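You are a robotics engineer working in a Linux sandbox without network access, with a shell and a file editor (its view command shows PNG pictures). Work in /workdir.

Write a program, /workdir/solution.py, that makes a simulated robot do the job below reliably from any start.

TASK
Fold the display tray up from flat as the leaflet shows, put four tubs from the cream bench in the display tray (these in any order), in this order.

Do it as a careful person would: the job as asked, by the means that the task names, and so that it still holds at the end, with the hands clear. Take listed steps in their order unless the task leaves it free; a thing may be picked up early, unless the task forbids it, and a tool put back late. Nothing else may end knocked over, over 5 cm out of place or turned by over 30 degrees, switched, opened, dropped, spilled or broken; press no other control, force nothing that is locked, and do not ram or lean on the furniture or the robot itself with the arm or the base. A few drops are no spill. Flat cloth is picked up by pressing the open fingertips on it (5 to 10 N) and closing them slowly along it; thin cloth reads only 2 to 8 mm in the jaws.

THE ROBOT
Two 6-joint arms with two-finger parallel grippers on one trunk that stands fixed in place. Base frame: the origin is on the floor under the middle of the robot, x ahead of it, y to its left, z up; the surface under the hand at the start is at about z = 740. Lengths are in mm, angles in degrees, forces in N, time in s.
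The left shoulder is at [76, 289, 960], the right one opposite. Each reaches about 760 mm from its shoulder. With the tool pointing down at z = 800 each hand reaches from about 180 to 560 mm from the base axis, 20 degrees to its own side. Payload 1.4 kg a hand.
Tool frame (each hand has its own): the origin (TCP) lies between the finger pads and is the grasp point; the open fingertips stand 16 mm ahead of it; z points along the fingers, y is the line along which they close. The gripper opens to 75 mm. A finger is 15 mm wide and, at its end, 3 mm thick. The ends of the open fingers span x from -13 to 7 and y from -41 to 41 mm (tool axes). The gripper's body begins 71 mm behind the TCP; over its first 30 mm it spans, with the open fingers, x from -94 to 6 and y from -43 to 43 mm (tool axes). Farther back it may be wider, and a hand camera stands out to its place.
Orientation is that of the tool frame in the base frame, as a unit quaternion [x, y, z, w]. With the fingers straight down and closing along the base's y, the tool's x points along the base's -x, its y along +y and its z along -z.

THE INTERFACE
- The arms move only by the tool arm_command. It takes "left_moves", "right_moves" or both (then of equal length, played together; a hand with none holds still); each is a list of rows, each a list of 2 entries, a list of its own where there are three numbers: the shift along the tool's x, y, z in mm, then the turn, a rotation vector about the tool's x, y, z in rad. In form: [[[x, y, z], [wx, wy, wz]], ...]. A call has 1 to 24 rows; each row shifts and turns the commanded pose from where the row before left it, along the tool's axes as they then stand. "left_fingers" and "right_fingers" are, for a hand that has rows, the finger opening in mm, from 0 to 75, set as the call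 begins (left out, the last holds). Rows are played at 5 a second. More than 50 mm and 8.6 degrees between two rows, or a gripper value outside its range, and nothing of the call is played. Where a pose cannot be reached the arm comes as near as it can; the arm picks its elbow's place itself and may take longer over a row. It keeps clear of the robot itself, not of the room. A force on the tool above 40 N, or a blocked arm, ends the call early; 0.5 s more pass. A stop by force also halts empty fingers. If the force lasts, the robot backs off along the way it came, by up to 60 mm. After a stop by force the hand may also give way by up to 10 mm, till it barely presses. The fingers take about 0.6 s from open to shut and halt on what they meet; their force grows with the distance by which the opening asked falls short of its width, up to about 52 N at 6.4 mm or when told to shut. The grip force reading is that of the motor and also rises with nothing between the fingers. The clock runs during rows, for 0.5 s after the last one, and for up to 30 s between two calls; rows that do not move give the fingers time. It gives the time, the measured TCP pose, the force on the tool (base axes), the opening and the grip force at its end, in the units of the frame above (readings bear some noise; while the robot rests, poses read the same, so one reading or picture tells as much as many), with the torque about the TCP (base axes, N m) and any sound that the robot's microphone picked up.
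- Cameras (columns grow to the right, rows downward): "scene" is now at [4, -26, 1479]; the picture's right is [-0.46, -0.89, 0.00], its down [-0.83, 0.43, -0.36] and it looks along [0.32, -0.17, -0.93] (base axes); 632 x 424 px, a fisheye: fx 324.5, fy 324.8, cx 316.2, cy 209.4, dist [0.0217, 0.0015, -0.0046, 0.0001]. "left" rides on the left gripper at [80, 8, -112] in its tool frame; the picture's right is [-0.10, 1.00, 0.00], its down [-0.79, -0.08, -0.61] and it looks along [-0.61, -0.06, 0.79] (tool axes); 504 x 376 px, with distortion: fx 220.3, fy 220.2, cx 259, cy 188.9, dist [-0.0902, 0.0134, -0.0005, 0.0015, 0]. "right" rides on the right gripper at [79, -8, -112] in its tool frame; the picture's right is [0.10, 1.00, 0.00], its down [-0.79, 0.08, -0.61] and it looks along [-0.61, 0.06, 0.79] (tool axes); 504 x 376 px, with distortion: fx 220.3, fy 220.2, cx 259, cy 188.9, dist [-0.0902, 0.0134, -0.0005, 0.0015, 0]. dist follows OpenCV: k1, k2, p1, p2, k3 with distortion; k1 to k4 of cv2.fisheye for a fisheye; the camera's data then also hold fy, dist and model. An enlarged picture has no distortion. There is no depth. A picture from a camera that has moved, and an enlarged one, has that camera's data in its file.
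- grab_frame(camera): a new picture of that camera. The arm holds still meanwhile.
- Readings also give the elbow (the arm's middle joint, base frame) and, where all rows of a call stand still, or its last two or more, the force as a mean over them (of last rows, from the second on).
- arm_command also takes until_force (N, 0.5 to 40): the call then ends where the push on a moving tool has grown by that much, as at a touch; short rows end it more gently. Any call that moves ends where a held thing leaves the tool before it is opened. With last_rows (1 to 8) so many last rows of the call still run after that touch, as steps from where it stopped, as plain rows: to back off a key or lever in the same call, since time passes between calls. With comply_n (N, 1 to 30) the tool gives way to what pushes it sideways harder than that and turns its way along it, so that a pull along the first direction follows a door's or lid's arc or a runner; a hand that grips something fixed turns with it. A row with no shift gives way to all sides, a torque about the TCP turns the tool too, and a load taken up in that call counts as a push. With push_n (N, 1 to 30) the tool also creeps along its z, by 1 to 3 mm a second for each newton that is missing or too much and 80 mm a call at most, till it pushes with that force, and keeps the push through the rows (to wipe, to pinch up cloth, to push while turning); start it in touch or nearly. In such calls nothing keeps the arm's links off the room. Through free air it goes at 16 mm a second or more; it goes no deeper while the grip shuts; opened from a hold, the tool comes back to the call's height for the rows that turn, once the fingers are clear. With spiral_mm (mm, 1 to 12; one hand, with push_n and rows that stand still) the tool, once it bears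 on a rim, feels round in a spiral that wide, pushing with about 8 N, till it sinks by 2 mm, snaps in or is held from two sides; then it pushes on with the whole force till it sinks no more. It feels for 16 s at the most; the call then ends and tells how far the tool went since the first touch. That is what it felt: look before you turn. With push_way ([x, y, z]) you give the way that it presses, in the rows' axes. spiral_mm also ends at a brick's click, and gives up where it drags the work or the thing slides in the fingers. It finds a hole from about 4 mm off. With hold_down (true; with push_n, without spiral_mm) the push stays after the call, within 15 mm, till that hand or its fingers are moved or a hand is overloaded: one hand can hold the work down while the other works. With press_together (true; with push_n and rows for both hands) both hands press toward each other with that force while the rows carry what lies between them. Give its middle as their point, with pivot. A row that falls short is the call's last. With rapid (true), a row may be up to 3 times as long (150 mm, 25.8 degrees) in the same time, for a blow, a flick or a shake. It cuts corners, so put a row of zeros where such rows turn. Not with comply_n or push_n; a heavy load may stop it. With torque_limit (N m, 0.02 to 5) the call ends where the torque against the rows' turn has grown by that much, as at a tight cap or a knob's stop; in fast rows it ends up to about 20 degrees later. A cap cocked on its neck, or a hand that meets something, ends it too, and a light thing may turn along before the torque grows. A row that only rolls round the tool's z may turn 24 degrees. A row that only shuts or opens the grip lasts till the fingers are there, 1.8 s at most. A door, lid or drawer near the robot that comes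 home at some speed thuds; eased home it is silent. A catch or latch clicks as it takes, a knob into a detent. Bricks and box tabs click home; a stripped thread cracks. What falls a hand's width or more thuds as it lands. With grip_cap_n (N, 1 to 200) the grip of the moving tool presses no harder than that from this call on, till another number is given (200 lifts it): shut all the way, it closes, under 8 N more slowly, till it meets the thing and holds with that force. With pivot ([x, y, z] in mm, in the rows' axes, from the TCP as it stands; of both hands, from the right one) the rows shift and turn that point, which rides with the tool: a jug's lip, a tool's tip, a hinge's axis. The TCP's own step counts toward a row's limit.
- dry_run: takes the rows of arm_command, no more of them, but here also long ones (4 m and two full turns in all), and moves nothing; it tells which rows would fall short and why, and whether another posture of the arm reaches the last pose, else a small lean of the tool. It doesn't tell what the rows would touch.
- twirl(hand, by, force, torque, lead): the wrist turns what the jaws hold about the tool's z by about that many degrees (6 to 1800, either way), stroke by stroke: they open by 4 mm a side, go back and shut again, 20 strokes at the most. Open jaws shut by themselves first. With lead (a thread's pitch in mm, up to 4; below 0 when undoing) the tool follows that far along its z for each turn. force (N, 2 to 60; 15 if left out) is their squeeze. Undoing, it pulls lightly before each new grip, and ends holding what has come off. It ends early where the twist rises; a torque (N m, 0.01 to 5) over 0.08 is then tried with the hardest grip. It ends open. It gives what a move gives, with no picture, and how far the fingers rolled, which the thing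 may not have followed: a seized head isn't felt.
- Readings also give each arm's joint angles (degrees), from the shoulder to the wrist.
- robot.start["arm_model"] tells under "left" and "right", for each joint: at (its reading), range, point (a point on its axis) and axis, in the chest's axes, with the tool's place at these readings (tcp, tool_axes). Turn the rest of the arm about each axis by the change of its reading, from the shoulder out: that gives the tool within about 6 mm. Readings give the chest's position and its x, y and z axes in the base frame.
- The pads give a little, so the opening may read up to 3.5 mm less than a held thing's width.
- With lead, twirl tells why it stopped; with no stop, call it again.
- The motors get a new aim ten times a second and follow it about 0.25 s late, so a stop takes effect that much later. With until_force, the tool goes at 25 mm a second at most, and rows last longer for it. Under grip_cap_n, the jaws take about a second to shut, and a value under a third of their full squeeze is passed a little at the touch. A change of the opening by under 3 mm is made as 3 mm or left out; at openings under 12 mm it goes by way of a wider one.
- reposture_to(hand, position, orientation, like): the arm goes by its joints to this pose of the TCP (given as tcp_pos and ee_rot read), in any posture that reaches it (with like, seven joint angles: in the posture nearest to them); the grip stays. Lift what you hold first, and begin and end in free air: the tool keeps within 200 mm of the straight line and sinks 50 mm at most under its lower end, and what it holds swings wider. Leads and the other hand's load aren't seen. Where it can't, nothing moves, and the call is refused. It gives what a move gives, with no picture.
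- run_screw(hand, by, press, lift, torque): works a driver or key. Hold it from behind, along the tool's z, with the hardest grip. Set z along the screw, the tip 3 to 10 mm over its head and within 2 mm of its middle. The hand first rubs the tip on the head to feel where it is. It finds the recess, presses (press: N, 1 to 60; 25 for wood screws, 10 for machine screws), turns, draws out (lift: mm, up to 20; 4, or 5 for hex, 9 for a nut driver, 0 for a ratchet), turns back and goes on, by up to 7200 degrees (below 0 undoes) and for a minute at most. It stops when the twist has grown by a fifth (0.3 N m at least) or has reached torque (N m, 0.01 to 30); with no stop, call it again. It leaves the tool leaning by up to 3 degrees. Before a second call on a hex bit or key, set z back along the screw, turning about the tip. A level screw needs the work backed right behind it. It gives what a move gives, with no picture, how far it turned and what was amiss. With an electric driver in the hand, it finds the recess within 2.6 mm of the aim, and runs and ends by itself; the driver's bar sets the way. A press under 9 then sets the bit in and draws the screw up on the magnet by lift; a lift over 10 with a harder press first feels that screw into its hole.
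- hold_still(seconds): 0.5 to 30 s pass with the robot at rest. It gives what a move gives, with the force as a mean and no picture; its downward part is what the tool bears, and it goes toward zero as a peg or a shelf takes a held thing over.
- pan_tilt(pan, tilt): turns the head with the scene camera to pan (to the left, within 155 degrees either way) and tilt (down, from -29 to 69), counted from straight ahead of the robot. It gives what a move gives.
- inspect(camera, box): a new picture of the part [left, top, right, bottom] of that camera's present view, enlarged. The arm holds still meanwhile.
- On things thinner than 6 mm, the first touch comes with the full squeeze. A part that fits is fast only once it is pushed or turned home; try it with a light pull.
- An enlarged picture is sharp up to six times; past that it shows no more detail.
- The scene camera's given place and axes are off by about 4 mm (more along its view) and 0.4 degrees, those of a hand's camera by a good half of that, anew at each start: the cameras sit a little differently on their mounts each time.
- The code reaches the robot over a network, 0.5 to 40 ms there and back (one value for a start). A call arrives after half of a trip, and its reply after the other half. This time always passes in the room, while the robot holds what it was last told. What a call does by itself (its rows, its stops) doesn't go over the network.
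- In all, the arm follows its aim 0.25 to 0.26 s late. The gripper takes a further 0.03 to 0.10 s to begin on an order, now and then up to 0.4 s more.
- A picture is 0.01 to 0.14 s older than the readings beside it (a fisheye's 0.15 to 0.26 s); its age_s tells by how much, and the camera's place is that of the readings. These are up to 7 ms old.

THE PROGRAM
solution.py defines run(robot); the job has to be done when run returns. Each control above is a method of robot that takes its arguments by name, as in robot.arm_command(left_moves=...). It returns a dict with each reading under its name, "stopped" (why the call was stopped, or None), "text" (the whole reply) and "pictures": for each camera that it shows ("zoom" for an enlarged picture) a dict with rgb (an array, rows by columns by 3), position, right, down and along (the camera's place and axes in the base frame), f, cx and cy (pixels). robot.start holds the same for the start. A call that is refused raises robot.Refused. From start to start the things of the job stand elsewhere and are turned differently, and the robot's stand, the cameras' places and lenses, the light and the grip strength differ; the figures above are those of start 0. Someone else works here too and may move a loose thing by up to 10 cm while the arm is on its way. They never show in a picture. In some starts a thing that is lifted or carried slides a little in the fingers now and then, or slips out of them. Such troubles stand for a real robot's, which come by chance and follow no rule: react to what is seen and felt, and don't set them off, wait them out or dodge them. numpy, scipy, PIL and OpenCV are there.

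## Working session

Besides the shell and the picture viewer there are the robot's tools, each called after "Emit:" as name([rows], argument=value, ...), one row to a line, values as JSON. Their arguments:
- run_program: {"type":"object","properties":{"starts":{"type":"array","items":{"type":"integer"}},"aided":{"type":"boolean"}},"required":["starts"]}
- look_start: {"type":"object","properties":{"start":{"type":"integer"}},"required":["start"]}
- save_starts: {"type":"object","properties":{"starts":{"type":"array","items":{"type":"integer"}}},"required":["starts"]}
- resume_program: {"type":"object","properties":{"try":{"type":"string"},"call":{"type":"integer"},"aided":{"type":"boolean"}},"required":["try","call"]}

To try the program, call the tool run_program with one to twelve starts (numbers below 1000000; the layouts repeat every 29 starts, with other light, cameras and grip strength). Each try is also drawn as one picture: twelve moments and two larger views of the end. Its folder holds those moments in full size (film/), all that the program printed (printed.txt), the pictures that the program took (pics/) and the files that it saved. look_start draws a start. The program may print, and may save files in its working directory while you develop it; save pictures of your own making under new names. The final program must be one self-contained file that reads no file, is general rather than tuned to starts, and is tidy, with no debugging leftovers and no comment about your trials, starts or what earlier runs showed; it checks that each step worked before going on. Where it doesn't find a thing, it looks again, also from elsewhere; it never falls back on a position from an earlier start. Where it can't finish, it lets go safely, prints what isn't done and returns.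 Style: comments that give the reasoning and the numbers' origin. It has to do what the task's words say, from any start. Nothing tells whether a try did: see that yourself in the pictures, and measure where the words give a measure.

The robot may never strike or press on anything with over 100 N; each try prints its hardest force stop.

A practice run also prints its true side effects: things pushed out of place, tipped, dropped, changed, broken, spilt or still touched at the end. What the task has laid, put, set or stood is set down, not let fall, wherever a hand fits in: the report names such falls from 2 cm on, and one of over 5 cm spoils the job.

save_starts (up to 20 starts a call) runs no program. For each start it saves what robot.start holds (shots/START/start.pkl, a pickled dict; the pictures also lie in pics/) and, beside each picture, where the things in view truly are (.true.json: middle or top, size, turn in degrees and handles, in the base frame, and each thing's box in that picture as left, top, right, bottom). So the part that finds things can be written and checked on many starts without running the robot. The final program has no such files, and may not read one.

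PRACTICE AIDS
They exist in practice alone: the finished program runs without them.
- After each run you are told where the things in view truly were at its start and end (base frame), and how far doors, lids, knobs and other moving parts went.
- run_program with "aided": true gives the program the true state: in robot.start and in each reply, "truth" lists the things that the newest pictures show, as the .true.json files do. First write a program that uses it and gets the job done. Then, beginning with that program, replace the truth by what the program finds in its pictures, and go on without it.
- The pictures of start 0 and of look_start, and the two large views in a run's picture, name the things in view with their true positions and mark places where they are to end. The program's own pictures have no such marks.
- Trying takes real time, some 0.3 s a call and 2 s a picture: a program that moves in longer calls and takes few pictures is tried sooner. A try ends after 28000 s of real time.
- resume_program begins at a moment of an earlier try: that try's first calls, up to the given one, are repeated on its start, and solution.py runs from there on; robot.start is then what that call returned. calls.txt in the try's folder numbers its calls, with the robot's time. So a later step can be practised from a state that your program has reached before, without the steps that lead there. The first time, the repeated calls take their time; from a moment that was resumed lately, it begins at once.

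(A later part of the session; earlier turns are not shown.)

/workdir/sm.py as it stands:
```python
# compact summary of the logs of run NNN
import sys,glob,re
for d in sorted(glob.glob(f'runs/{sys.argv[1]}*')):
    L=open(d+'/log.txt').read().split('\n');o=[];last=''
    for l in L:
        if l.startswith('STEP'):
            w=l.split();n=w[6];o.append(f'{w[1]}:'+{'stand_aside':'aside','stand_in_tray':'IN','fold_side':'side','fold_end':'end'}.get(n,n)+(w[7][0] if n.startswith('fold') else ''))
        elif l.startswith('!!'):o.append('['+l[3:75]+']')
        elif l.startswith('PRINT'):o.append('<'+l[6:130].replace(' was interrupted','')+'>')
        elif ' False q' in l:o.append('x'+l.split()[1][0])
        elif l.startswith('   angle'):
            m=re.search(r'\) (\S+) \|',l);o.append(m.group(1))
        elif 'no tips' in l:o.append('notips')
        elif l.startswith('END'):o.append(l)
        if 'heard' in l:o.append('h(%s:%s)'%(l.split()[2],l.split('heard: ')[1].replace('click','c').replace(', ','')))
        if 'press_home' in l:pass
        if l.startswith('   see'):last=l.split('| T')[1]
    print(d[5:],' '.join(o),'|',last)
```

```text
truly, at the start (base frame, mm): display tray middle [403.0, 10.0, 741.0], turned -101.0 degrees; tub middle [495.0, 258.0, 780.0], turned -127.0 degrees; display tray inside top [407.0, 9.0, 743.0], turned -101.0 degrees; tub middle [494.0, -277.0, 780.0], turned -63.0 degrees; tub middle [329.0, 260.0, 780.0], turned -120.0 degrees; tub middle [326.0, -283.0, 780.0], turned -83.0 degrees; display tray right front ear middle [277.0, -88.0, 741.0], turned to 0.0 degrees (shut 90.0, open 0.0); display tray right wall top middle [375.0, -127.0, 741.0], turned to 0.0 degrees (shut 90.0, open 0.0); display tray right outer wall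 middle [381.0, -100.0, 741.0], turned to 0.0 degrees (shut 90.0, open 0.0); display tray right inner wall middle [370.0, -153.0, 741.0], turned to 0.0 degrees (shut 90.0, open 0.0); display tray left front ear middle [325.0, 150.0, 741.0], turned to 0.0 degrees (shut 90.0, open 0.0); display tray front wall middle [299.0, 31.0, 741.0], turned to 0.0 degrees (shut 90.0, open 0.0); display tray left outer wall middle [425.0, 120.0, 741.0], turned to 0.0 degrees (shut 90.0, open 0.0); display tray left wall top middle [431.0, 147.0, 741.0], turned to 0.0 degrees (shut 90.0, open 0.0); display tray left inner wall middle [436.0, 173.0, 741.0], turned to 0.0 degrees (shut 90.0, open 0.0); display tray right back ear middle [481.0, -130.0, 741.0], turned to 0.0 degrees (shut 90.0, open 0.0)
truly, at the end (base frame, mm): display tray middle [440.0, -15.0, 741.0], turned -89.0 degrees; tub middle [402.0, -46.0, 783.0], turned -138.0 degrees; display tray inside top [444.0, -14.0, 743.0], turned -89.0 degrees; tub middle [405.0, 20.0, 783.0], turned -129.0 degrees; tub middle [473.0, -54.0, 783.0], turned -35.0 degrees; tub middle [473.0, 17.0, 783.0], turned -38.0 degrees; display tray right front ear middle [396.0, -100.0, 765.0], turned to 89.7 degrees (shut 90.0, open 0.0); display tray right wall top middle [441.0, -100.0, 790.0], turned to 88.3 degrees (shut 90.0, open 0.0); display tray left front ear middle [394.0, 70.0, 765.0], turned to 89.7 degrees (shut 90.0, open 0.0); display tray left wall top middle [439.0, 71.0, 790.0], turned to 88.1 degrees (shut 90.0, open 0.0)
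truly, parts that move: display tray right front ear turns from 90 (shut) to 0 (open) degrees: 0 at the start, -77.8 to 161.4 on the way, 89.7 at the end; display tray right wall top turns from 90 (shut) to 0 (open) degrees: 0 at the start, 0 to 99.7 on the way, 88.3 at the end; display tray right outer wall turns from 90 (shut) to 0 (open) degrees: 0 at the start, 0 to 92.6 on the way, 89.4 at the end; display tray right inner wall turns from 90 (shut) to 0 (open) degrees: 0 at the start, 0 to 112.7 on the way, 90.8 at the end; display tray left front ear turns from 90 (shut) to 0 (open) degrees: 0 at the start, -75.3 to 163.3 on the way, 89.7 at the end; display tray front wall turns from 90 (shut) to 0 (open) degrees: 0 at the start, -0.1 to 160.9 on the way, 89.4 at the end; display tray left outer wall turns from 90 (shut) to 0 (open) degrees: 0 at the start, 0 to 90.5 on the way, 89.4 at the end; display tray left wall top turns from 90 (shut) to 0 (open) degrees: 0 at the start, -0.9 to 99.9 on the way, 88.1 at the end
Done: the tray is folded and locked, and the four tubs stand in it.

start 30040: the program ran to its end; ended at 607 s after 392 calls; force stops 0; side effects: none; picture: runs/088_start30040/film.png
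truly, at the start (base frame, mm): display tray middle [438.0, 89.0, 741.0], turned 129.0 degrees; tub middle [315.0, 339.0, 780.0], turned -85.0 degrees; display tray inside top [435.0, 87.0, 743.0], turned 129.0 degrees; tub middle [387.0, -214.0, 780.0], turned -84.0 degrees; tub middle [489.0, -302.0, 780.0], turned -123.0 degrees; tub middle [547.0, 288.0, 780.0], turned -133.0 degrees; display tray back wall middle [355.0, 23.0, 741.0], turned to 0.0 degrees (shut 90.0, open 0.0); display tray left back ear middle [432.0, -71.0, 741.0], turned to 0.0 degrees (shut 90.0, open 0.0); display tray right inner wall middle [334.0, 219.0, 741.0], turned to 0.0 degrees (shut 90.0, open 0.0); display tray right wall top middle [350.0, 198.0, 741.0], turned to 0.0 degrees (shut 90.0, open 0.0); display tray right outer wall middle [367.0, 177.0, 741.0], turned to 0.0 degrees (shut 90.0, open 0.0); display tray right back ear middle [280.0, 119.0, 741.0], turned to 0.0 degrees (shut 90.0, open 0.0); display tray right front ear middle [443.0, 249.0, 741.0], turned to 0.0 degrees (shut 90.0, open 0.0); display tray left outer wall middle [508.0, 1.0, 741.0], turned to 0.0 degrees (shut 90.0, open 0.0); display tray left wall top middle [525.0, -20.0, 741.0], turned to 0.0 degrees (shut 90.0, open 0.0); display tray left inner wall middle [542.0, -41.0, 741.0], turned to 0.0 degrees (shut 90.0, open 0.0)
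truly, at the end (base frame, mm): display tray middle [435.0, -4.0, 741.0], turned -88.0 degrees; tub middle [398.0, -37.0, 783.0], turned -156.0 degrees; display tray inside top [439.0, -4.0, 743.0], turned -88.0 degrees; tub middle [467.0, -41.0, 783.0], turned -66.0 degrees; tub middle [463.0, 28.0, 783.0], turned -73.0 degrees; tub middle [398.0, 32.0, 783.0], turned -101.0 degrees; display tray right front ear middle [394.0, -91.0, 765.0], turned to 89.7 degrees (shut 90.0, open 0.0); display tray right wall top middle [439.0, -89.0, 790.0], turned to 85.3 degrees (shut 90.0, open 0.0); display tray left front ear middle [386.0, 79.0, 765.0], turned to 89.7 degrees (shut 90.0, open 0.0)
truly, parts that move: display tray back wall turns from 90 (shut) to 0 (open) degrees: 0 at the start, -0.1 to 161.2 on the way, 89.4 at the end; display tray left back ear turns from 90 (shut) to 0 (open) degrees: 0 at the start, -78.7 to 167.1 on the way, 89.7 at the end; display tray right inner wall turns from 90 (shut) to 0 (open) degrees: 0 at the start, 0 to 113.7 on the way, 93.8 at the end; display tray right wall top turns from 90 (shut) to 0 (open) degrees: 0 at the start, 0 to 99.8 on the way, 85.3 at the end; display tray right outer wall turns from 90 (shut) to 0 (open) degrees: 0 at the start, 0 to 92.7 on the way, 89.4 at the end; display tray right back ear turns from 90 (shut) to 0 (open) degrees: 0 at the start, -78.7 to 159 on the way, 89.6 at the end; display tray right front ear turns from 90 (shut) to 0 (open) degrees: 0 at the start, -78.3 to 160.1 on the way, 89.7 at the end; display tray left outer wall turns from 90 (shut) to 0 (open) degrees: 0 at the start, -0.1 to 90.5 on the way, 89.4 at the end
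Done: the tray is folded and locked, and the four tubs stand in it.

start 30041: the program ran to its end; ended at 560 s after 369 calls; force stops 0; side effects: none; picture: runs/088_start30041/film.png
truly, at the start (base frame, mm): display tray middle [445.0, -42.0, 741.0], turned -52.0 degrees; tub middle [501.0, -373.0, 780.0], turned -97.0 degrees; display tray inside top [448.0, -40.0, 743.0], turned -52.0 degrees; tub middle [360.0, 208.0, 780.0], turned -113.0 degrees; tub middle [402.0, -282.0, 780.0], turned -127.0 degrees; tub middle [366.0, 294.0, 780.0], turned -100.0 degrees; display tray left inner wall middle [341.0, 88.0, 741.0], turned to 0.0 degrees (shut 90.0, open 0.0); display tray left wall top middle [358.0, 67.0, 741.0], turned to 0.0 degrees (shut 90.0, open 0.0); display tray front wall middle [362.0, -108.0, 741.0], turned to 0.0 degrees (shut 90.0, open 0.0); display tray left outer wall middle [375.0, 46.0, 741.0], turned to 0.0 degrees (shut 90.0, open 0.0); display tray right front ear middle [439.0, -202.0, 741.0], turned to 0.0 degrees (shut 90.0, open 0.0); display tray left front ear middle [288.0, -12.0, 741.0], turned to 0.0 degrees (shut 90.0, open 0.0); display tray left back ear middle [451.0, 118.0, 741.0], turned to 0.0 degrees (shut 90.0, open 0.0); display tray right outer wall middle [515.0, -130.0, 741.0], turned to 0.0 degrees (shut 90.0, open 0.0); display tray right wall top middle [532.0, -152.0, 741.0], turned to 0.0 degrees (shut 90.0, open 0.0); display tray right inner wall middle [549.0, -173.0, 741.0], turned to 0.0 degrees (shut 90.0, open 0.0)
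truly, at the end (base frame, mm): display tray middle [426.0, -3.0, 741.0], turned 91.0 degrees; tub middle [462.0, -38.0, 783.0], turned -160.0 degrees; display tray inside top [422.0, -3.0, 743.0], turned 91.0 degrees; tub middle [388.0, -36.0, 783.0], turned -103.0 degrees; tub middle [391.0, 30.0, 783.0], turned -107.0 degrees; tub middle [459.0, 29.0, 783.0], turned -38.0 degrees; display tray left back ear middle [383.0, -90.0, 765.0], turned to 89.7 degrees (shut 90.0, open 0.0); display tray left wall top middle [428.0, -89.0, 790.0], turned to 86.4 degrees (shut 90.0, open 0.0); display tray right back ear middle [379.0, 81.0, 765.0], turned to 89.7 degrees (shut 90.0, open 0.0); display tray right wall top middle [424.0, 82.0, 789.0], turned to 94.2 degrees (shut 90.0, open 0.0); display tray left outer wall middle [428.0, -92.0, 766.0], turned to 89.4 degrees (shut 90.0, open 0.0)
truly, parts that move: display tray left inner wall turns from 90 (shut) to 0 (open) degrees: 0 at the start, 0 to 113.1 on the way, 92.7 at the end; display tray left wall top turns from 90 (shut) to 0 (open) degrees: 0 at the start, 0 to 99.8 on the way, 86.4 at the end; display tray front wall turns from 90 (shut) to 0 (open) degrees: 0 at the start, -0.1 to 161.1 on the way, 89.4 at the end; display tray left outer wall turns from 90 (shut) to 0 (open) degrees: 0 at the start, 0 to 92.6 on the way, 89.4 at the end; display tray right front ear turns from 90 (shut) to 0 (open) degrees: 0 at the start, -78.1 to 167.5 on the way, 89.7 at the end; display tray left front ear turns from 90 (shut) to 0 (open) degrees: 0 at the start, -78.1 to 159.8 on the way, 89.6 at the end; display tray left back ear turns from 90 (shut) to 0 (open) degrees: 0 at the start, -78.6 to 159.8 on the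 way, 89.7 at the end; display tray right outer wall turns from 90 (shut) to 0 (open) degrees: 0 at the start, 0 to 90.6 on the way, 89.4 at the end
Done: the tray is folded and locked, and the four tubs stand in it.

start 30042: the program ran to its end; ended at 585 s after 386 calls; force stops 0; side effects: none; picture: runs/088_start30042/film.png
truly, at the start (base frame, mm): display tray middle [419.0, 18.0, 741.0], turned -115.0 degrees; tub middle [465.0, 268.0, 780.0], turned -114.0 degrees; display tray inside top [422.0, 16.0, 743.0], turned -115.0 degrees; tub middle [282.0, 250.0, 780.0], turned -101.0 degrees; tub middle [456.0, -306.0, 780.0], turned -77.0 degrees; tub middle [305.0, -270.0, 780.0], turned -100.0 degrees; display tray front wall middle [323.0, 62.0, 741.0], turned to 0.0 degrees (shut 90.0, open 0.0); display tray left front ear middle [375.0, 172.0, 741.0], turned to 0.0 degrees (shut 90.0, open 0.0); display tray right inner wall middle [349.0, -134.0, 741.0], turned to 0.0 degrees (shut 90.0, open 0.0); display tray right wall top middle [360.0, -109.0, 741.0], turned to 0.0 degrees (shut 90.0, open 0.0); display tray right outer wall middle [371.0, -84.0, 741.0], turned to 0.0 degrees (shut 90.0, open 0.0); display tray right front ear middle [273.0, -49.0, 741.0], turned to 0.0 degrees (shut 90.0, open 0.0); display tray left outer wall middle [466.0, 120.0, 741.0], turned to 0.0 degrees (shut 90.0, open 0.0); display tray left wall top middle [477.0, 145.0, 741.0], turned to 0.0 degrees (shut 90.0, open 0.0); display tray right back ear middle [462.0, -136.0, 741.0], turned to 0.0 degrees (shut 90.0, open 0.0); display tray left inner wall middle [488.0, 169.0, 741.0], turned to 0.0 degrees (shut 90.0, open 0.0)
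truly, at the end (base frame, mm): display tray middle [431.0, 6.0, 741.0], turned -88.0 degrees; tub middle [392.0, 40.0, 783.0], turned -117.0 degrees; display tray inside top [435.0, 6.0, 743.0], turned -88.0 degrees; tub middle [394.0, -26.0, 783.0], turned -114.0 degrees; tub middle [459.0, 36.0, 783.0], turned -56.0 degrees; tub middle [462.0, -31.0, 783.0], turned -43.0 degrees; display tray left front ear middle [383.0, 89.0, 765.0], turned to 89.7 degrees (shut 90.0, open 0.0); display tray left wall top middle [428.0, 91.0, 790.0], turned to 88.0 degrees (shut 90.0, open 0.0); display tray right front ear middle [388.0, -81.0, 765.0], turned to 89.7 degrees (shut 90.0, open 0.0); display tray right wall top middle [433.0, -79.0, 790.0], turned to 87.4 degrees (shut 90.0, open 0.0); display tray left outer wall middle [428.0, 94.0, 766.0], turned to 89.4 degrees (shut 90.0, open 0.0)
truly, parts that move: display tray front wall turns from 90 (shut) to 0 (open) degrees: 0 at the start, -0.1 to 161 on the way, 89.4 at the end; display tray left front ear turns from 90 (shut) to 0 (open) degrees: 0 at the start, -78.1 to 162.6 on the way, 89.7 at the end; display tray right inner wall turns from 90 (shut) to 0 (open) degrees: 0 at the start, 0 to 112.9 on the way, 91.7 at the end; display tray right wall top turns from 90 (shut) to 0 (open) degrees: 0 at the start, 0 to 99.8 on the way, 87.4 at the end; display tray right outer wall turns from 90 (shut) to 0 (open) degrees: 0 at the start, 0 to 93.1 on the way, 89.4 at the end; display tray right front ear turns from 90 (shut) to 0 (open) degrees: 0 at the start, -78.1 to 159 on the way, 89.7 at the end; display tray left outer wall turns from 90 (shut) to 0 (open) degrees: 0 at the start, 0 to 90.5 on the way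, 89.4 at the end; display tray left wall top turns from 90 (shut) to 0 (open) degrees: 0 at the start, 0 to 100 on the way, 88 at the end
Done: the tray is folded and locked, and the four tubs stand in it.

start 30043: the program ran to its end; ended at 589 s after 384 calls; force stops 0; side effects: none; picture: runs/088_start30043/film.png
truly, at the start (base frame, mm): display tray middle [492.0, -66.0, 741.0], turned -94.0 degrees; tub middle [339.0, -258.0, 780.0], turned -119.0 degrees; display tray inside top [496.0, -67.0, 743.0], turned -94.0 degrees; tub middle [301.0, -342.0, 780.0], turned -90.0 degrees; tub middle [296.0, 257.0, 780.0], turned -56.0 degrees; tub middle [455.0, 282.0, 780.0], turned -61.0 degrees; display tray right front ear middle [379.0, -180.0, 741.0], turned to 0.0 degrees (shut 90.0, open 0.0); display tray left front ear middle [397.0, 63.0, 741.0], turned to 0.0 degrees (shut 90.0, open 0.0); display tray front wall middle [387.0, -58.0, 741.0], turned to 0.0 degrees (shut 90.0, open 0.0); display tray right outer wall middle [484.0, -178.0, 741.0], turned to 0.0 degrees (shut 90.0, open 0.0); display tray right wall top middle [482.0, -206.0, 741.0], turned to 0.0 degrees (shut 90.0, open 0.0); display tray right inner wall middle [480.0, -233.0, 741.0], turned to 0.0 degrees (shut 90.0, open 0.0); display tray left inner wall middle [505.0, 100.0, 741.0], turned to 0.0 degrees (shut 90.0, open 0.0); display tray left wall top middle [503.0, 73.0, 741.0], turned to 0.0 degrees (shut 90.0, open 0.0); display tray left outer wall middle [500.0, 46.0, 741.0], turned to 0.0 degrees (shut 90.0, open 0.0); display tray right back ear middle [587.0, -195.0, 741.0], turned to 0.0 degrees (shut 90.0, open 0.0)
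truly, at the end (base frame, mm): display tray middle [442.0, -1.0, 741.0], turned -88.0 degrees; tub middle [479.0, -36.0, 783.0], turned -97.0 degrees; display tray inside top [446.0, -1.0, 743.0], turned -88.0 degrees; tub middle [404.0, 32.0, 783.0], turned -66.0 degrees; tub middle [408.0, -39.0, 783.0], turned -70.0 degrees; tub middle [476.0, 30.0, 783.0], turned -32.0 degrees; display tray right front ear middle [401.0, -88.0, 765.0], turned to 89.7 degrees (shut 90.0, open 0.0); display tray right wall top middle [446.0, -87.0, 790.0], turned to 90.0 degrees (shut 90.0, open 0.0); display tray left front ear middle [394.0, 82.0, 765.0], turned to 89.7 degrees (shut 90.0, open 0.0)
truly, parts that move: display tray right front ear turns from 90 (shut) to 0 (open) degrees: 0 at the start, -78.9 to 158.2 on the way, 89.7 at the end; display tray left front ear turns from 90 (shut) to 0 (open) degrees: 0 at the start, -78.9 to 163.2 on the way, 89.7 at the end; display tray front wall turns from 90 (shut) to 0 (open) degrees: 0 at the start, -0.1 to 161.3 on the way, 89.4 at the end; display tray right outer wall turns from 90 (shut) to 0 (open) degrees: 0 at the start, 0 to 92.7 on the way, 89.4 at the end; display tray right wall top turns from 90 (shut) to 0 (open) degrees: 0 at the start, 0 to 99.2 on the way, 90 at the end; display tray right inner wall turns from 90 (shut) to 0 (open) degrees: 0 at the start, 0 to 112.2 on the way, 89.2 at the end; display tray left inner wall turns from 90 (shut) to 0 (open) degrees: 0 at the start, -1.4 to 109.7 on the way, 91.6 at the end; display tray left wall top turns from 90 (shut) to 0 (open) degrees: 0 at the start, -1.5 to 99.9 on the way, 87.6 at the end
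Done: the tray is folded and locked, and the four tubs stand in it.

start 30044: the program ran to its end; ended at 526 s after 341 calls; force stops 0; side effects: none; picture: runs/088_start30044/film.png
truly, at the start (base frame, mm): display tray middle [445.0, -40.0, 741.0], turned -149.0 degrees; tub middle [370.0, 202.0, 780.0], turned -117.0 degrees; display tray inside top [447.0, -44.0, 743.0], turned -149.0 degrees; tub middle [463.0, 236.0, 780.0], turned -112.0 degrees; tub middle [455.0, -337.0, 780.0], turned -94.0 degrees; tub middle [354.0, -423.0, 780.0], turned -101.0 degrees; display tray right back ear middle [395.0, -192.0, 741.0], turned to 0.0 degrees (shut 90.0, open 0.0); display tray right wall top middle [326.0, -112.0, 741.0], turned to 0.0 degrees (shut 90.0, open 0.0); display tray right inner wall middle [302.0, -126.0, 741.0], turned to 0.0 degrees (shut 90.0, open 0.0); display tray right outer wall middle [349.0, -98.0, 741.0], turned to 0.0 degrees (shut 90.0, open 0.0); display tray back wall middle [500.0, -131.0, 741.0], turned to 0.0 degrees (shut 90.0, open 0.0); display tray right front ear middle [288.0, -14.0, 741.0], turned to 0.0 degrees (shut 90.0, open 0.0); display tray front wall middle [391.0, 50.0, 741.0], turned to 0.0 degrees (shut 90.0, open 0.0); display tray left back ear middle [603.0, -67.0, 741.0], turned to 0.0 degrees (shut 90.0, open 0.0); display tray left front ear middle [496.0, 112.0, 741.0], turned to 0.0 degrees (shut 90.0, open 0.0); display tray left outer wall middle [542.0, 17.0, 741.0], turned to 0.0 degrees (shut 90.0, open 0.0)
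truly, at the end (base frame, mm): display tray middle [444.0, -8.0, 741.0], turned -89.0 degrees; tub middle [410.0, 29.0, 783.0], turned -120.0 degrees; display tray inside top [448.0, -8.0, 743.0], turned -89.0 degrees; tub middle [476.0, 30.0, 783.0], turned -175.0 degrees; tub middle [479.0, -47.0, 783.0], turned -57.0 degrees; tub middle [410.0, -44.0, 783.0], turned -103.0 degrees; display tray right front ear middle [401.0, -94.0, 765.0], turned to 89.7 degrees (shut 90.0, open 0.0); display tray right wall top middle [446.0, -93.0, 790.0], turned to 88.1 degrees (shut 90.0, open 0.0); display tray left front ear middle [398.0, 77.0, 765.0], turned to 89.7 degrees (shut 90.0, open 0.0); display tray right outer wall middle [446.0, -96.0, 766.0], turned to 89.4 degrees (shut 90.0, open 0.0)
truly, parts that move: display tray right back ear turns from 90 (shut) to 0 (open) degrees: 0 at the start, -78.2 to 159.9 on the way, 89.6 at the end; display tray right wall top turns from 90 (shut) to 0 (open) degrees: 0 at the start, 0 to 99.7 on the way, 88.1 at the end; display tray right inner wall turns from 90 (shut) to 0 (open) degrees: 0 at the start, 0 to 110.3 on the way, 91.1 at the end; display tray right outer wall turns from 90 (shut) to 0 (open) degrees: 0 at the start, 0 to 92.7 on the way, 89.4 at the end; display tray back wall turns from 90 (shut) to 0 (open) degrees: 0 at the start, -0.1 to 161.1 on the way, 89.4 at the end; display tray right front ear turns from 90 (shut) to 0 (open) degrees: 0 at the start, -78.8 to 158.3 on the way, 89.7 at the end; display tray front wall turns from 90 (shut) to 0 (open) degrees: 0 at the start, -0.1 to 161.4 on the way, 89.4 at the end; display tray left back ear turns from 90 (shut) to 0 (open) degrees: 0 at the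 start, -78.2 to 165.2 on the way, 89.7 at the end
Done: the tray is folded and locked, and the four tubs stand in it.

start 30045: the program ran to its end; ended at 572 s after 369 calls; force stops 0; side effects: none; picture: runs/088_start30045/film.png
truly, at the start (base frame, mm): display tray middle [510.0, -41.0, 741.0], turned 78.0 degrees; tub middle [366.0, -252.0, 780.0], turned -104.0 degrees; display tray inside top [506.0, -40.0, 743.0], turned 78.0 degrees; tub middle [367.0, 217.0, 780.0], turned -61.0 degrees; tub middle [390.0, -377.0, 780.0], turned -113.0 degrees; tub middle [543.0, 278.0, 780.0], turned -114.0 degrees; display tray right back ear middle [433.0, 99.0, 741.0], turned to 0.0 degrees (shut 90.0, open 0.0); display tray left back ear middle [383.0, -138.0, 741.0], turned to 0.0 degrees (shut 90.0, open 0.0); display tray back wall middle [407.0, -19.0, 741.0], turned to 0.0 degrees (shut 90.0, open 0.0); display tray left inner wall middle [476.0, -204.0, 741.0], turned to 0.0 degrees (shut 90.0, open 0.0); display tray left wall top middle [482.0, -178.0, 741.0], turned to 0.0 degrees (shut 90.0, open 0.0); display tray left outer wall middle [487.0, -151.0, 741.0], turned to 0.0 degrees (shut 90.0, open 0.0); display tray right outer wall middle [533.0, 69.0, 741.0], turned to 0.0 degrees (shut 90.0, open 0.0); display tray right wall top middle [539.0, 96.0, 741.0], turned to 0.0 degrees (shut 90.0, open 0.0); display tray right inner wall middle [544.0, 123.0, 741.0], turned to 0.0 degrees (shut 90.0, open 0.0); display tray left front ear middle [588.0, -181.0, 741.0], turned to 0.0 degrees (shut 90.0, open 0.0)
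truly, at the end (base frame, mm): display tray middle [448.0, -7.0, 741.0], turned 92.0 degrees; tub middle [480.0, -45.0, 783.0], turned -144.0 degrees; display tray inside top [444.0, -7.0, 743.0], turned 92.0 degrees; tub middle [412.0, -40.0, 783.0], turned -70.0 degrees; tub middle [408.0, 28.0, 783.0], turned -124.0 degrees; tub middle [476.0, 24.0, 783.0], turned -51.0 degrees; display tray left back ear middle [406.0, -94.0, 765.0], turned to 89.7 degrees (shut 90.0, open 0.0); display tray left wall top middle [451.0, -92.0, 789.0], turned to 92.2 degrees (shut 90.0, open 0.0); display tray left outer wall middle [451.0, -95.0, 766.0], turned to 89.4 degrees (shut 90.0, open 0.0); display tray right back ear middle [400.0, 77.0, 765.0], turned to 89.7 degrees (shut 90.0, open 0.0); display tray left inner wall middle [451.0, -88.0, 766.0], turned to 87.0 degrees (shut 90.0, open 0.0)
truly, parts that move: display tray right back ear turns from 90 (shut) to 0 (open) degrees: 0 at the start, -78 to 156.3 on the way, 89.7 at the end; display tray left back ear turns from 90 (shut) to 0 (open) degrees: 0 at the start, -78.5 to 157.9 on the way, 89.7 at the end; display tray back wall turns from 90 (shut) to 0 (open) degrees: 0 at the start, -0.1 to 161.1 on the way, 89.4 at the end; display tray left inner wall turns from 90 (shut) to 0 (open) degrees: 0 at the start, 0 to 112.9 on the way, 87 at the end; display tray left wall top turns from 90 (shut) to 0 (open) degrees: 0 at the start, -0.5 to 99.3 on the way, 92.2 at the end; display tray left outer wall turns from 90 (shut) to 0 (open) degrees: 0 at the start, 0 to 92.7 on the way, 89.4 at the end; display tray right outer wall turns from 90 (shut) to 0 (open) degrees: 0 at the start, 0 to 90.5 on the way,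 89.4 at the end; display tray right wall top turns from 90 (shut) to 0 (open) degrees: 0 at the start, 0 to 99.8 on the way, 85.4 at the end
Done: the tray is folded and locked, and the four tubs stand in it.

start 30052: the program ran to its end; ended at 875 s after 572 calls; force stops 1, the hardest at 40 N; side effects: none; picture: runs/088_start30052/film.png
truly, at the start (base frame, mm): display tray middle [368.0, -29.0, 741.0], turned -99.0 degrees; tub middle [289.0, -279.0, 780.0], turned -121.0 degrees; display tray inside top [371.0, -30.0, 743.0], turned -99.0 degrees; tub middle [495.0, -346.0, 780.0], turned -50.0 degrees; tub middle [410.0, 278.0, 780.0], turned -86.0 degrees; tub middle [298.0, 280.0, 780.0], turned -54.0 degrees; display tray left front ear middle [283.0, 107.0, 741.0], turned to 0.0 degrees (shut 90.0, open 0.0); display tray right wall top middle [346.0, -167.0, 741.0], turned to 0.0 degrees (shut 90.0, open 0.0); display tray right inner wall middle [342.0, -194.0, 741.0], turned to 0.0 degrees (shut 90.0, open 0.0); display tray right front ear middle [246.0, -133.0, 741.0], turned to 0.0 degrees (shut 90.0, open 0.0); display tray right outer wall middle [350.0, -140.0, 741.0], turned to 0.0 degrees (shut 90.0, open 0.0); display tray left wall top middle [389.0, 109.0, 741.0], turned to 0.0 degrees (shut 90.0, open 0.0); display tray left inner wall middle [393.0, 136.0, 741.0], turned to 0.0 degrees (shut 90.0, open 0.0); display tray left outer wall middle [385.0, 82.0, 741.0], turned to 0.0 degrees (shut 90.0, open 0.0); display tray front wall middle [263.0, -13.0, 741.0], turned to 0.0 degrees (shut 90.0, open 0.0); display tray right back ear middle [452.0, -165.0, 741.0], turned to 0.0 degrees (shut 90.0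, open 0.0)
truly, at the end (base frame, mm): display tray middle [444.0, 84.0, 741.0], turned 90.0 degrees; tub middle [403.0, 113.0, 783.0], turned -96.0 degrees; display tray inside top [440.0, 84.0, 743.0], turned 90.0 degrees; tub middle [474.0, 118.0, 783.0], turned -105.0 degrees; tub middle [473.0, 51.0, 783.0], turned -98.0 degrees; tub middle [402.0, 42.0, 783.0], turned -39.0 degrees; display tray right back ear middle [399.0, 169.0, 765.0], turned to 89.7 degrees (shut 90.0, open 0.0); display tray right wall top middle [444.0, 169.0, 789.0], turned to 94.2 degrees (shut 90.0, open 0.0); display tray right outer wall middle [444.0, 172.0, 766.0], turned to 89.4 degrees (shut 90.0, open 0.0); display tray right inner wall middle [444.0, 165.0, 765.0], turned to 84.9 degrees (shut 90.0, open 0.0); display tray back wall middle [362.0, 84.0, 766.0], turned to 89.4 degrees (shut 90.0, open 0.0)
truly, parts that move: display tray left front ear turns from 90 (shut) to 0 (open) degrees: 0 at the start, -78.5 to 163.6 on the way, 89.6 at the end; display tray right wall top turns from 90 (shut) to 0 (open) degrees: 0 at the start, 0 to 99.8 on the way, 94.2 at the end; display tray right inner wall turns from 90 (shut) to 0 (open) degrees: 0 at the start, -0.1 to 110.6 on the way, 84.9 at the end; display tray right front ear turns from 90 (shut) to 0 (open) degrees: 0 at the start, -78.5 to 160.3 on the way, 89.7 at the end; display tray right outer wall turns from 90 (shut) to 0 (open) degrees: 0 at the start, 0 to 90.5 on the way, 89.4 at the end; display tray left wall top turns from 90 (shut) to 0 (open) degrees: 0 at the start, -0.9 to 99.5 on the way, 93.7 at the end; display tray left inner wall turns from 90 (shut) to 0 (open) degrees: 0 at the start, -0.7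 to 109.5 on the way, 85.4 at the end; display tray left outer wall turns from 90 (shut) to 0 (open) degrees: 0 at the start, -0.4 to 93.2 on the way, 89.4 at the end
fold_side was interrupted: stopped in row 9 (right hand): the force on the tool passed its limit at 40 N (the readings are from after the stop); the commanded pose is now the measured one
fold_side was interrupted: the long wall does not stay up
fold_side was interrupted: the long wall does not stay up
fold_side was interrupted: the long wall does not stay up
stand_in_tray was interrupted: the tub is not where it was
Done: the tray is folded and locked, and the four tubs stand in it.

start 30061: the program ran to its end; ended at 616 s after 428 calls; force stops 0; side effects: none; picture: runs/088_start30061/film.png
truly, at the start (base frame, mm): display tray middle [516.0, 101.0, 741.0], turned 123.0 degrees; tub middle [523.0, -199.0, 780.0], turned -52.0 degrees; display tray inside top [512.0, 99.0, 743.0], turned 123.0 degrees; tub middle [625.0, -159.0, 780.0], turned -12.0 degrees; tub middle [301.0, 40.0, 780.0], turned -56.0 degrees; tub middle [362.0, 317.0, 780.0], turned -43.0 degrees; display tray right back ear middle [362.0, 146.0, 741.0], turned to 0.0 degrees (shut 90.0, open 0.0); display tray right inner wall middle [425.0, 241.0, 741.0], turned to 0.0 degrees (shut 90.0, open 0.0); display tray right wall top middle [439.0, 218.0, 741.0], turned to 0.0 degrees (shut 90.0, open 0.0); display tray right outer wall middle [454.0, 195.0, 741.0], turned to 0.0 degrees (shut 90.0, open 0.0); display tray back wall middle [427.0, 43.0, 741.0], turned to 0.0 degrees (shut 90.0, open 0.0); display tray right front ear middle [537.0, 260.0, 741.0], turned to 0.0 degrees (shut 90.0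, open 0.0); display tray front wall middle [604.0, 159.0, 741.0], turned to 0.0 degrees (shut 90.0, open 0.0); display tray left back ear middle [495.0, -58.0, 741.0], turned to 0.0 degrees (shut 90.0, open 0.0); display tray left outer wall middle [577.0, 7.0, 741.0], turned to 0.0 degrees (shut 90.0, open 0.0); display tray left wall top middle [592.0, -16.0, 741.0], turned to 0.0 degrees (shut 90.0, open 0.0)
truly, at the end (base frame, mm): display tray middle [489.0, 40.0, 741.0], turned 89.0 degrees; tub middle [518.0, 70.0, 783.0], turned -61.0 degrees; display tray inside top [485.0, 40.0, 743.0], turned 89.0 degrees; tub middle [453.0, 75.0, 783.0], turned -55.0 degrees; tub middle [514.0, -3.0, 783.0], turned 7.0 degrees; tub middle [705.0, -358.0, 780.0], turned -68.0 degrees; display tray right back ear middle [445.0, 126.0, 765.0], turned to 89.7 degrees (shut 90.0, open 0.0); display tray right wall top middle [490.0, 125.0, 789.0], turned to 91.4 degrees (shut 90.0, open 0.0); display tray right outer wall middle [490.0, 128.0, 766.0], turned to 89.4 degrees (shut 90.0, open 0.0)
truly, parts that move: display tray right back ear turns from 90 (shut) to 0 (open) degrees: 0 at the start, -78.8 to 160.3 on the way, 89.7 at the end; display tray right inner wall turns from 90 (shut) to 0 (open) degrees: 0 at the start, 0 to 110 on the way, 87.8 at the end; display tray right wall top turns from 90 (shut) to 0 (open) degrees: 0 at the start, 0 to 99.8 on the way, 91.4 at the end; display tray right outer wall turns from 90 (shut) to 0 (open) degrees: 0 at the start, 0 to 90.5 on the way, 89.4 at the end; display tray back wall turns from 90 (shut) to 0 (open) degrees: 0 at the start, -0.1 to 161.1 on the way, 89.4 at the end; display tray right front ear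 turns from 90 (shut) to 0 (open) degrees: 0 at the start, -78.8 to 158.5 on the way, 89.7 at the end; display tray front wall turns from 90 (shut) to 0 (open) degrees: 0 at the start, -0.1 to 161.1 on the way, 89.4 at the end; display tray left back ear turns from 90 (shut) to 0 (open) degrees: 0 at the start, -78.8 to 166.6 on the way, 89.7 at the end
stand_in_tray was interrupted: no hand can carry a tub there
stand_in_tray was interrupted: no hand can carry a tub there
stand_in_tray was interrupted: no hand can carry a tub there
stand_in_tray was interrupted: no hand can carry a tub there
stand_in_tray was interrupted: no hand can carry a tub there
stand_in_tray was interrupted: no hand can carry a tub there
stand_in_tray was interrupted: no hand can carry a tub there
stand_in_tray was interrupted: no hand can carry a tub there
stand_in_tray was interrupted: no hand can carry a tub there
stand_in_tray was interrupted: no hand can carry a tub there
stand_in_tray was interrupted: no hand can carry a tub there
stand_in_tray was interrupted: no hand can carry a tub there
stand_in_tray was interrupted: no hand can carry a tub there
Stopped, because stand_in_tray did not succeed. Not done: 1 of the tubs.
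```

```bash
cd /workdir; ls; ls runs | tail -30; python3 sm.py 088 | head -120
```

```text
astray.py
cal.py
cal2.py
cal24.pkl
cal27.pkl
calfit.pkl
cl.py
cl2.py
col.py
col2.py
col3.py
dev
drift.py
dryD.pkl
e1.py
ed.py
ends.sh
fin
fin_062
fin_069
fin_077
fin_082
gain.py
gain2.py
gain3.py
geo.py
h1.py
l1.py
last.sh
lock.py
m.png
m2.png
mk.py
mk.sh
mock.py
p1.py
pics
q1.py
q2.py
r1.py
r2.py
r3.py
runs
shots
sites.py
sm.py
solution.py
start0
summ.py
t.png
t.py
t1.py
t2.py
t3.py
t4.py
tips.py
v.png
082_start30023
082_start30024
083_start30023
084_start30023
085_start30023
085_start30025
085_start30026
085_start30027
085_start30028
085_start30029
085_start30030
085_start30031
085_start30032
085_start30033
085_start30034
085_start30035
086_start30023
087_start30023
088_start30036
088_start30037
088_start30038
088_start30039
088_start30040
088_start30041
088_start30042
088_start30043
088_start30044
088_start30045
088_start30052
088_start30061
088_start30036 7:calibrate 38:aside 50:aside [put_down stopped in row 2 (left hand): the force on the tool changed by ] 65:aside 77:drag [drag stopped in row 3 (left hand): the force on the tool passed its limi] <drag: stopped in row 3 (left hand): the force on the tool passed its limit at 40 N (the readings are from af> xs 91:drag 103:drag 115:sider 84 85 81 158:sidel 84 86 80 202:swivel 213:endr h(tuck:cc) 270:endl h(tuck:cc) 330:IN 344:IN [put_down stopped in row 6 (right hand): the force on the tool changed by] 362:IN 376:IN 390:None <Done: the tray is folded and locked, and the four tubs stand in it.> END t 593 real 1187 |  
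088_start30037 7:calibrate 38:aside [put_down stopped in row 2 (left hand): the force on the tool changed by ] 53:aside 65:aside [put_down stopped in row 2 (right hand): the force on the tool changed by] 80:drag 92:drag 104:sider 83 85 82 147:sidel 84 85 82 190:swivel 201:endr h(tuck:cc) 252:endl h(tuck:cc) 303:IN 317:IN 331:IN [put_down stopped in row 6 (left hand): the force on the tool changed by ] 348:IN [put_down stopped in row 8 (left hand): the force on the tool changed by ] 365:None <Done: the tray is folded and locked, and the four tubs stand in it.> END t 554 real 1127 |  
088_start30038 7:calibrate 38:aside 50:aside 62:aside 74:aside 86:drag 98:drag 109:sider 84 84 80 152:sidel 82 86 79 195:swivel 206:endr h(tuck:cc) 264:endl h(tuck:cc) 324:IN 338:IN [put_down stopped in row 8 (right hand): the force on the tool changed by] 355:IN 369:IN 383:None <Done: the tray is folded and locked, and the four tubs stand in it.> END t 587 real 1161 |  
088_start30039 7:calibrate 38:aside [put_down stopped in row 2 (left hand): the force on the tool changed by ] 53:aside 65:aside 77:aside [put_down stopped in row 2 (right hand): the force on the tool changed by] 92:drag 104:drag 116:drag 126:sider 82 86 80 169:sidel 84 88 80 212:swivel 223:endr h(tuck:cc) 274:endl h(tuck:cc) 342:IN 356:IN [put_down stopped in row 8 (right hand): the force on the tool changed by] 373:IN 387:IN 401:None <Done: the tray is folded and locked, and the four tubs stand in it.> END t 597 real 1215 |  
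088_start30040 7:calibrate 38:aside 50:aside 62:aside 74:drag 86:drag 96:sider 84 86 82 140:sidel 82 88 78 183:swivel 194:endr h(press_home:cc) 270:endl h(tuck:cc) 336:IN 350:IN 364:IN 378:IN 392:None <Done: the tray is folded and locked, and the four tubs stand in it.> END t 606 real 1152 |  
088_start30041 7:calibrate 38:aside 50:aside [put_down stopped in row 8 (left hand): the force on the tool changed by ] 65:aside 77:drag 89:drag 99:sider 84 86 82 142:sidel 82 88 81 185:swivel 196:endr h(tuck:cc) 247:endl h(tuck:cc) 307:IN 321:IN [put_down stopped in row 8 (right hand): the force on the tool changed by] 338:IN [put_down stopped in row 6 (left hand): the force on the tool changed by ] 355:IN 369:None <Done: the tray is folded and locked, and the four tubs stand in it.> END t 560 real 1065 |  
088_start30042 7:calibrate 38:aside 50:aside 62:aside 74:aside 86:drag 98:drag 109:sider 82 85 80 152:sidel 84 85 79 195:swivel 206:endr h(tuck:cc) 273:endl h(tuck:cc) 324:IN [put_down stopped in row 6 (right hand): the force on the tool changed by] 341:IN [put_down stopped in row 8 (right hand): the force on the tool changed by] 358:IN 372:IN 386:None <Done: the tray is folded and locked, and the four tubs stand in it.> END t 584 real 1154 |  
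088_start30043 7:calibrate 38:aside 50:aside 62:aside 74:drag xs 87:drag 99:drag 109:sider 84 88 82 153:sidel 84 88 78 196:swivel 207:endr h(tuck:cc) 258:endl h(tuck:cc) 325:IN 339:IN [put_down stopped in row 8 (right hand): the force on the tool changed by] 356:IN 370:IN 384:None <Done: the tray is folded and locked, and the four tubs stand in it.> END t 589 real 1158 |  
088_start30044 7:calibrate 38:aside 50:aside 62:drag 74:sider 84 86 81 117:sidel 84 85 80 160:swivel 171:endr h(tuck:cc) 229:endl h(tuck:cc) 281:IN 295:IN 310:IN 327:IN 341:None <Done: the tray is folded and locked, and the four tubs stand in it.> END t 526 real 994 |  
088_start30045 7:calibrate 38:aside 50:aside 62:aside 77:drag xs 90:drag 102:sider 84 87 82 146:sidel 84 86 76 189:swivel 200:endr h(tuck:cc) 258:endl h(tuck:cc) 310:IN 324:IN [put_down stopped in row 8 (right hand): the force on the tool changed by] 341:IN 355:IN 369:None <Done: the tray is folded and locked, and the four tubs stand in it.> END t 571 real 1125 |  
088_start30052 7:calibrate 38:aside [put_down stopped in row 2 (right hand): the force on the tool changed by] 53:aside 65:aside [put_down stopped in row 2 (left hand): the force on the tool changed by ] 80:drag 92:drag 104:drag 114:sider 82 77 78 173:sidel [lift_edge stopped in row 9 (right hand): the force on the tool passed it] <fold_side: stopped in row 9 (right hand): the force on the tool passed its limit at 40 N (the readings are f> 192:sidel xr 54 54 54 <fold_side: the long wall does not stay up> 224:sidel xr 53 53 53 <fold_side: the long wall does not stay up> 256:sidel xr 50 50 50 <fold_side: the long wall does not stay up> 288:swivel 299:sidel 86 86 80 351:swivel 362:endr h(tuck:cc) 421:endl h(tuck:cc) 488:IN 502:IN 516:IN <stand_in_tray: the tub is not where it was>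 523:IN 537:IN [put_down stopped in row 2 (right hand): the force on the tool changed by] [put_down stopped in row 1 (right hand): the force on the tool changed by] 555:IN [put_down stopped in row 8 (right hand): the force on the tool changed by] 572:None <Done: the tray is folded and locked, and the four tubs stand in it.> END t 875 real 1537 |  
088_start30061 7:calibrate 38:aside 50:aside 62:aside 74:aside [put_down stopped in row 2 (right hand): the force on the tool changed by] 89:drag xs 102:drag 112:sider 88 89 80 156:sidel 86 88 78 200:swivel 211:endr h(tuck:cc) 270:endl h(tuck:cc) 330:IN 344:IN [put_down stopped in row 6 (right hand): the force on the tool changed by] 362:IN 376:IN <stand_in_tray: no hand can carry a tub there> 380:IN <stand_in_tray: no hand can carry a tub there> 384:IN <stand_in_tray: no hand can carry a tub there> 388:IN <stand_in_tray: no hand can carry a tub there> 392:IN <stand_in_tray: no hand can carry a tub there> 396:IN <stand_in_tray: no hand can carry a tub there> 400:IN <stand_in_tray: no hand can carry a tub there> 404:IN <stand_in_tray: no hand can carry a tub there> 408:IN <stand_in_tray: no hand can carry a tub there> 412:IN <stand_in_tray: no hand can carry a tub there> 416:IN <stand_in_tray: no hand can carry a tub there> 420:IN <stand_in_tray: no hand can carry a tub there> 424:IN <stand_in_tray: no hand can carry a tub there> 428:IN <Stopped, because stand_in_tray did not succeed. Not done: 1 of the tubs.> END t 616 real 1272 |  
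```

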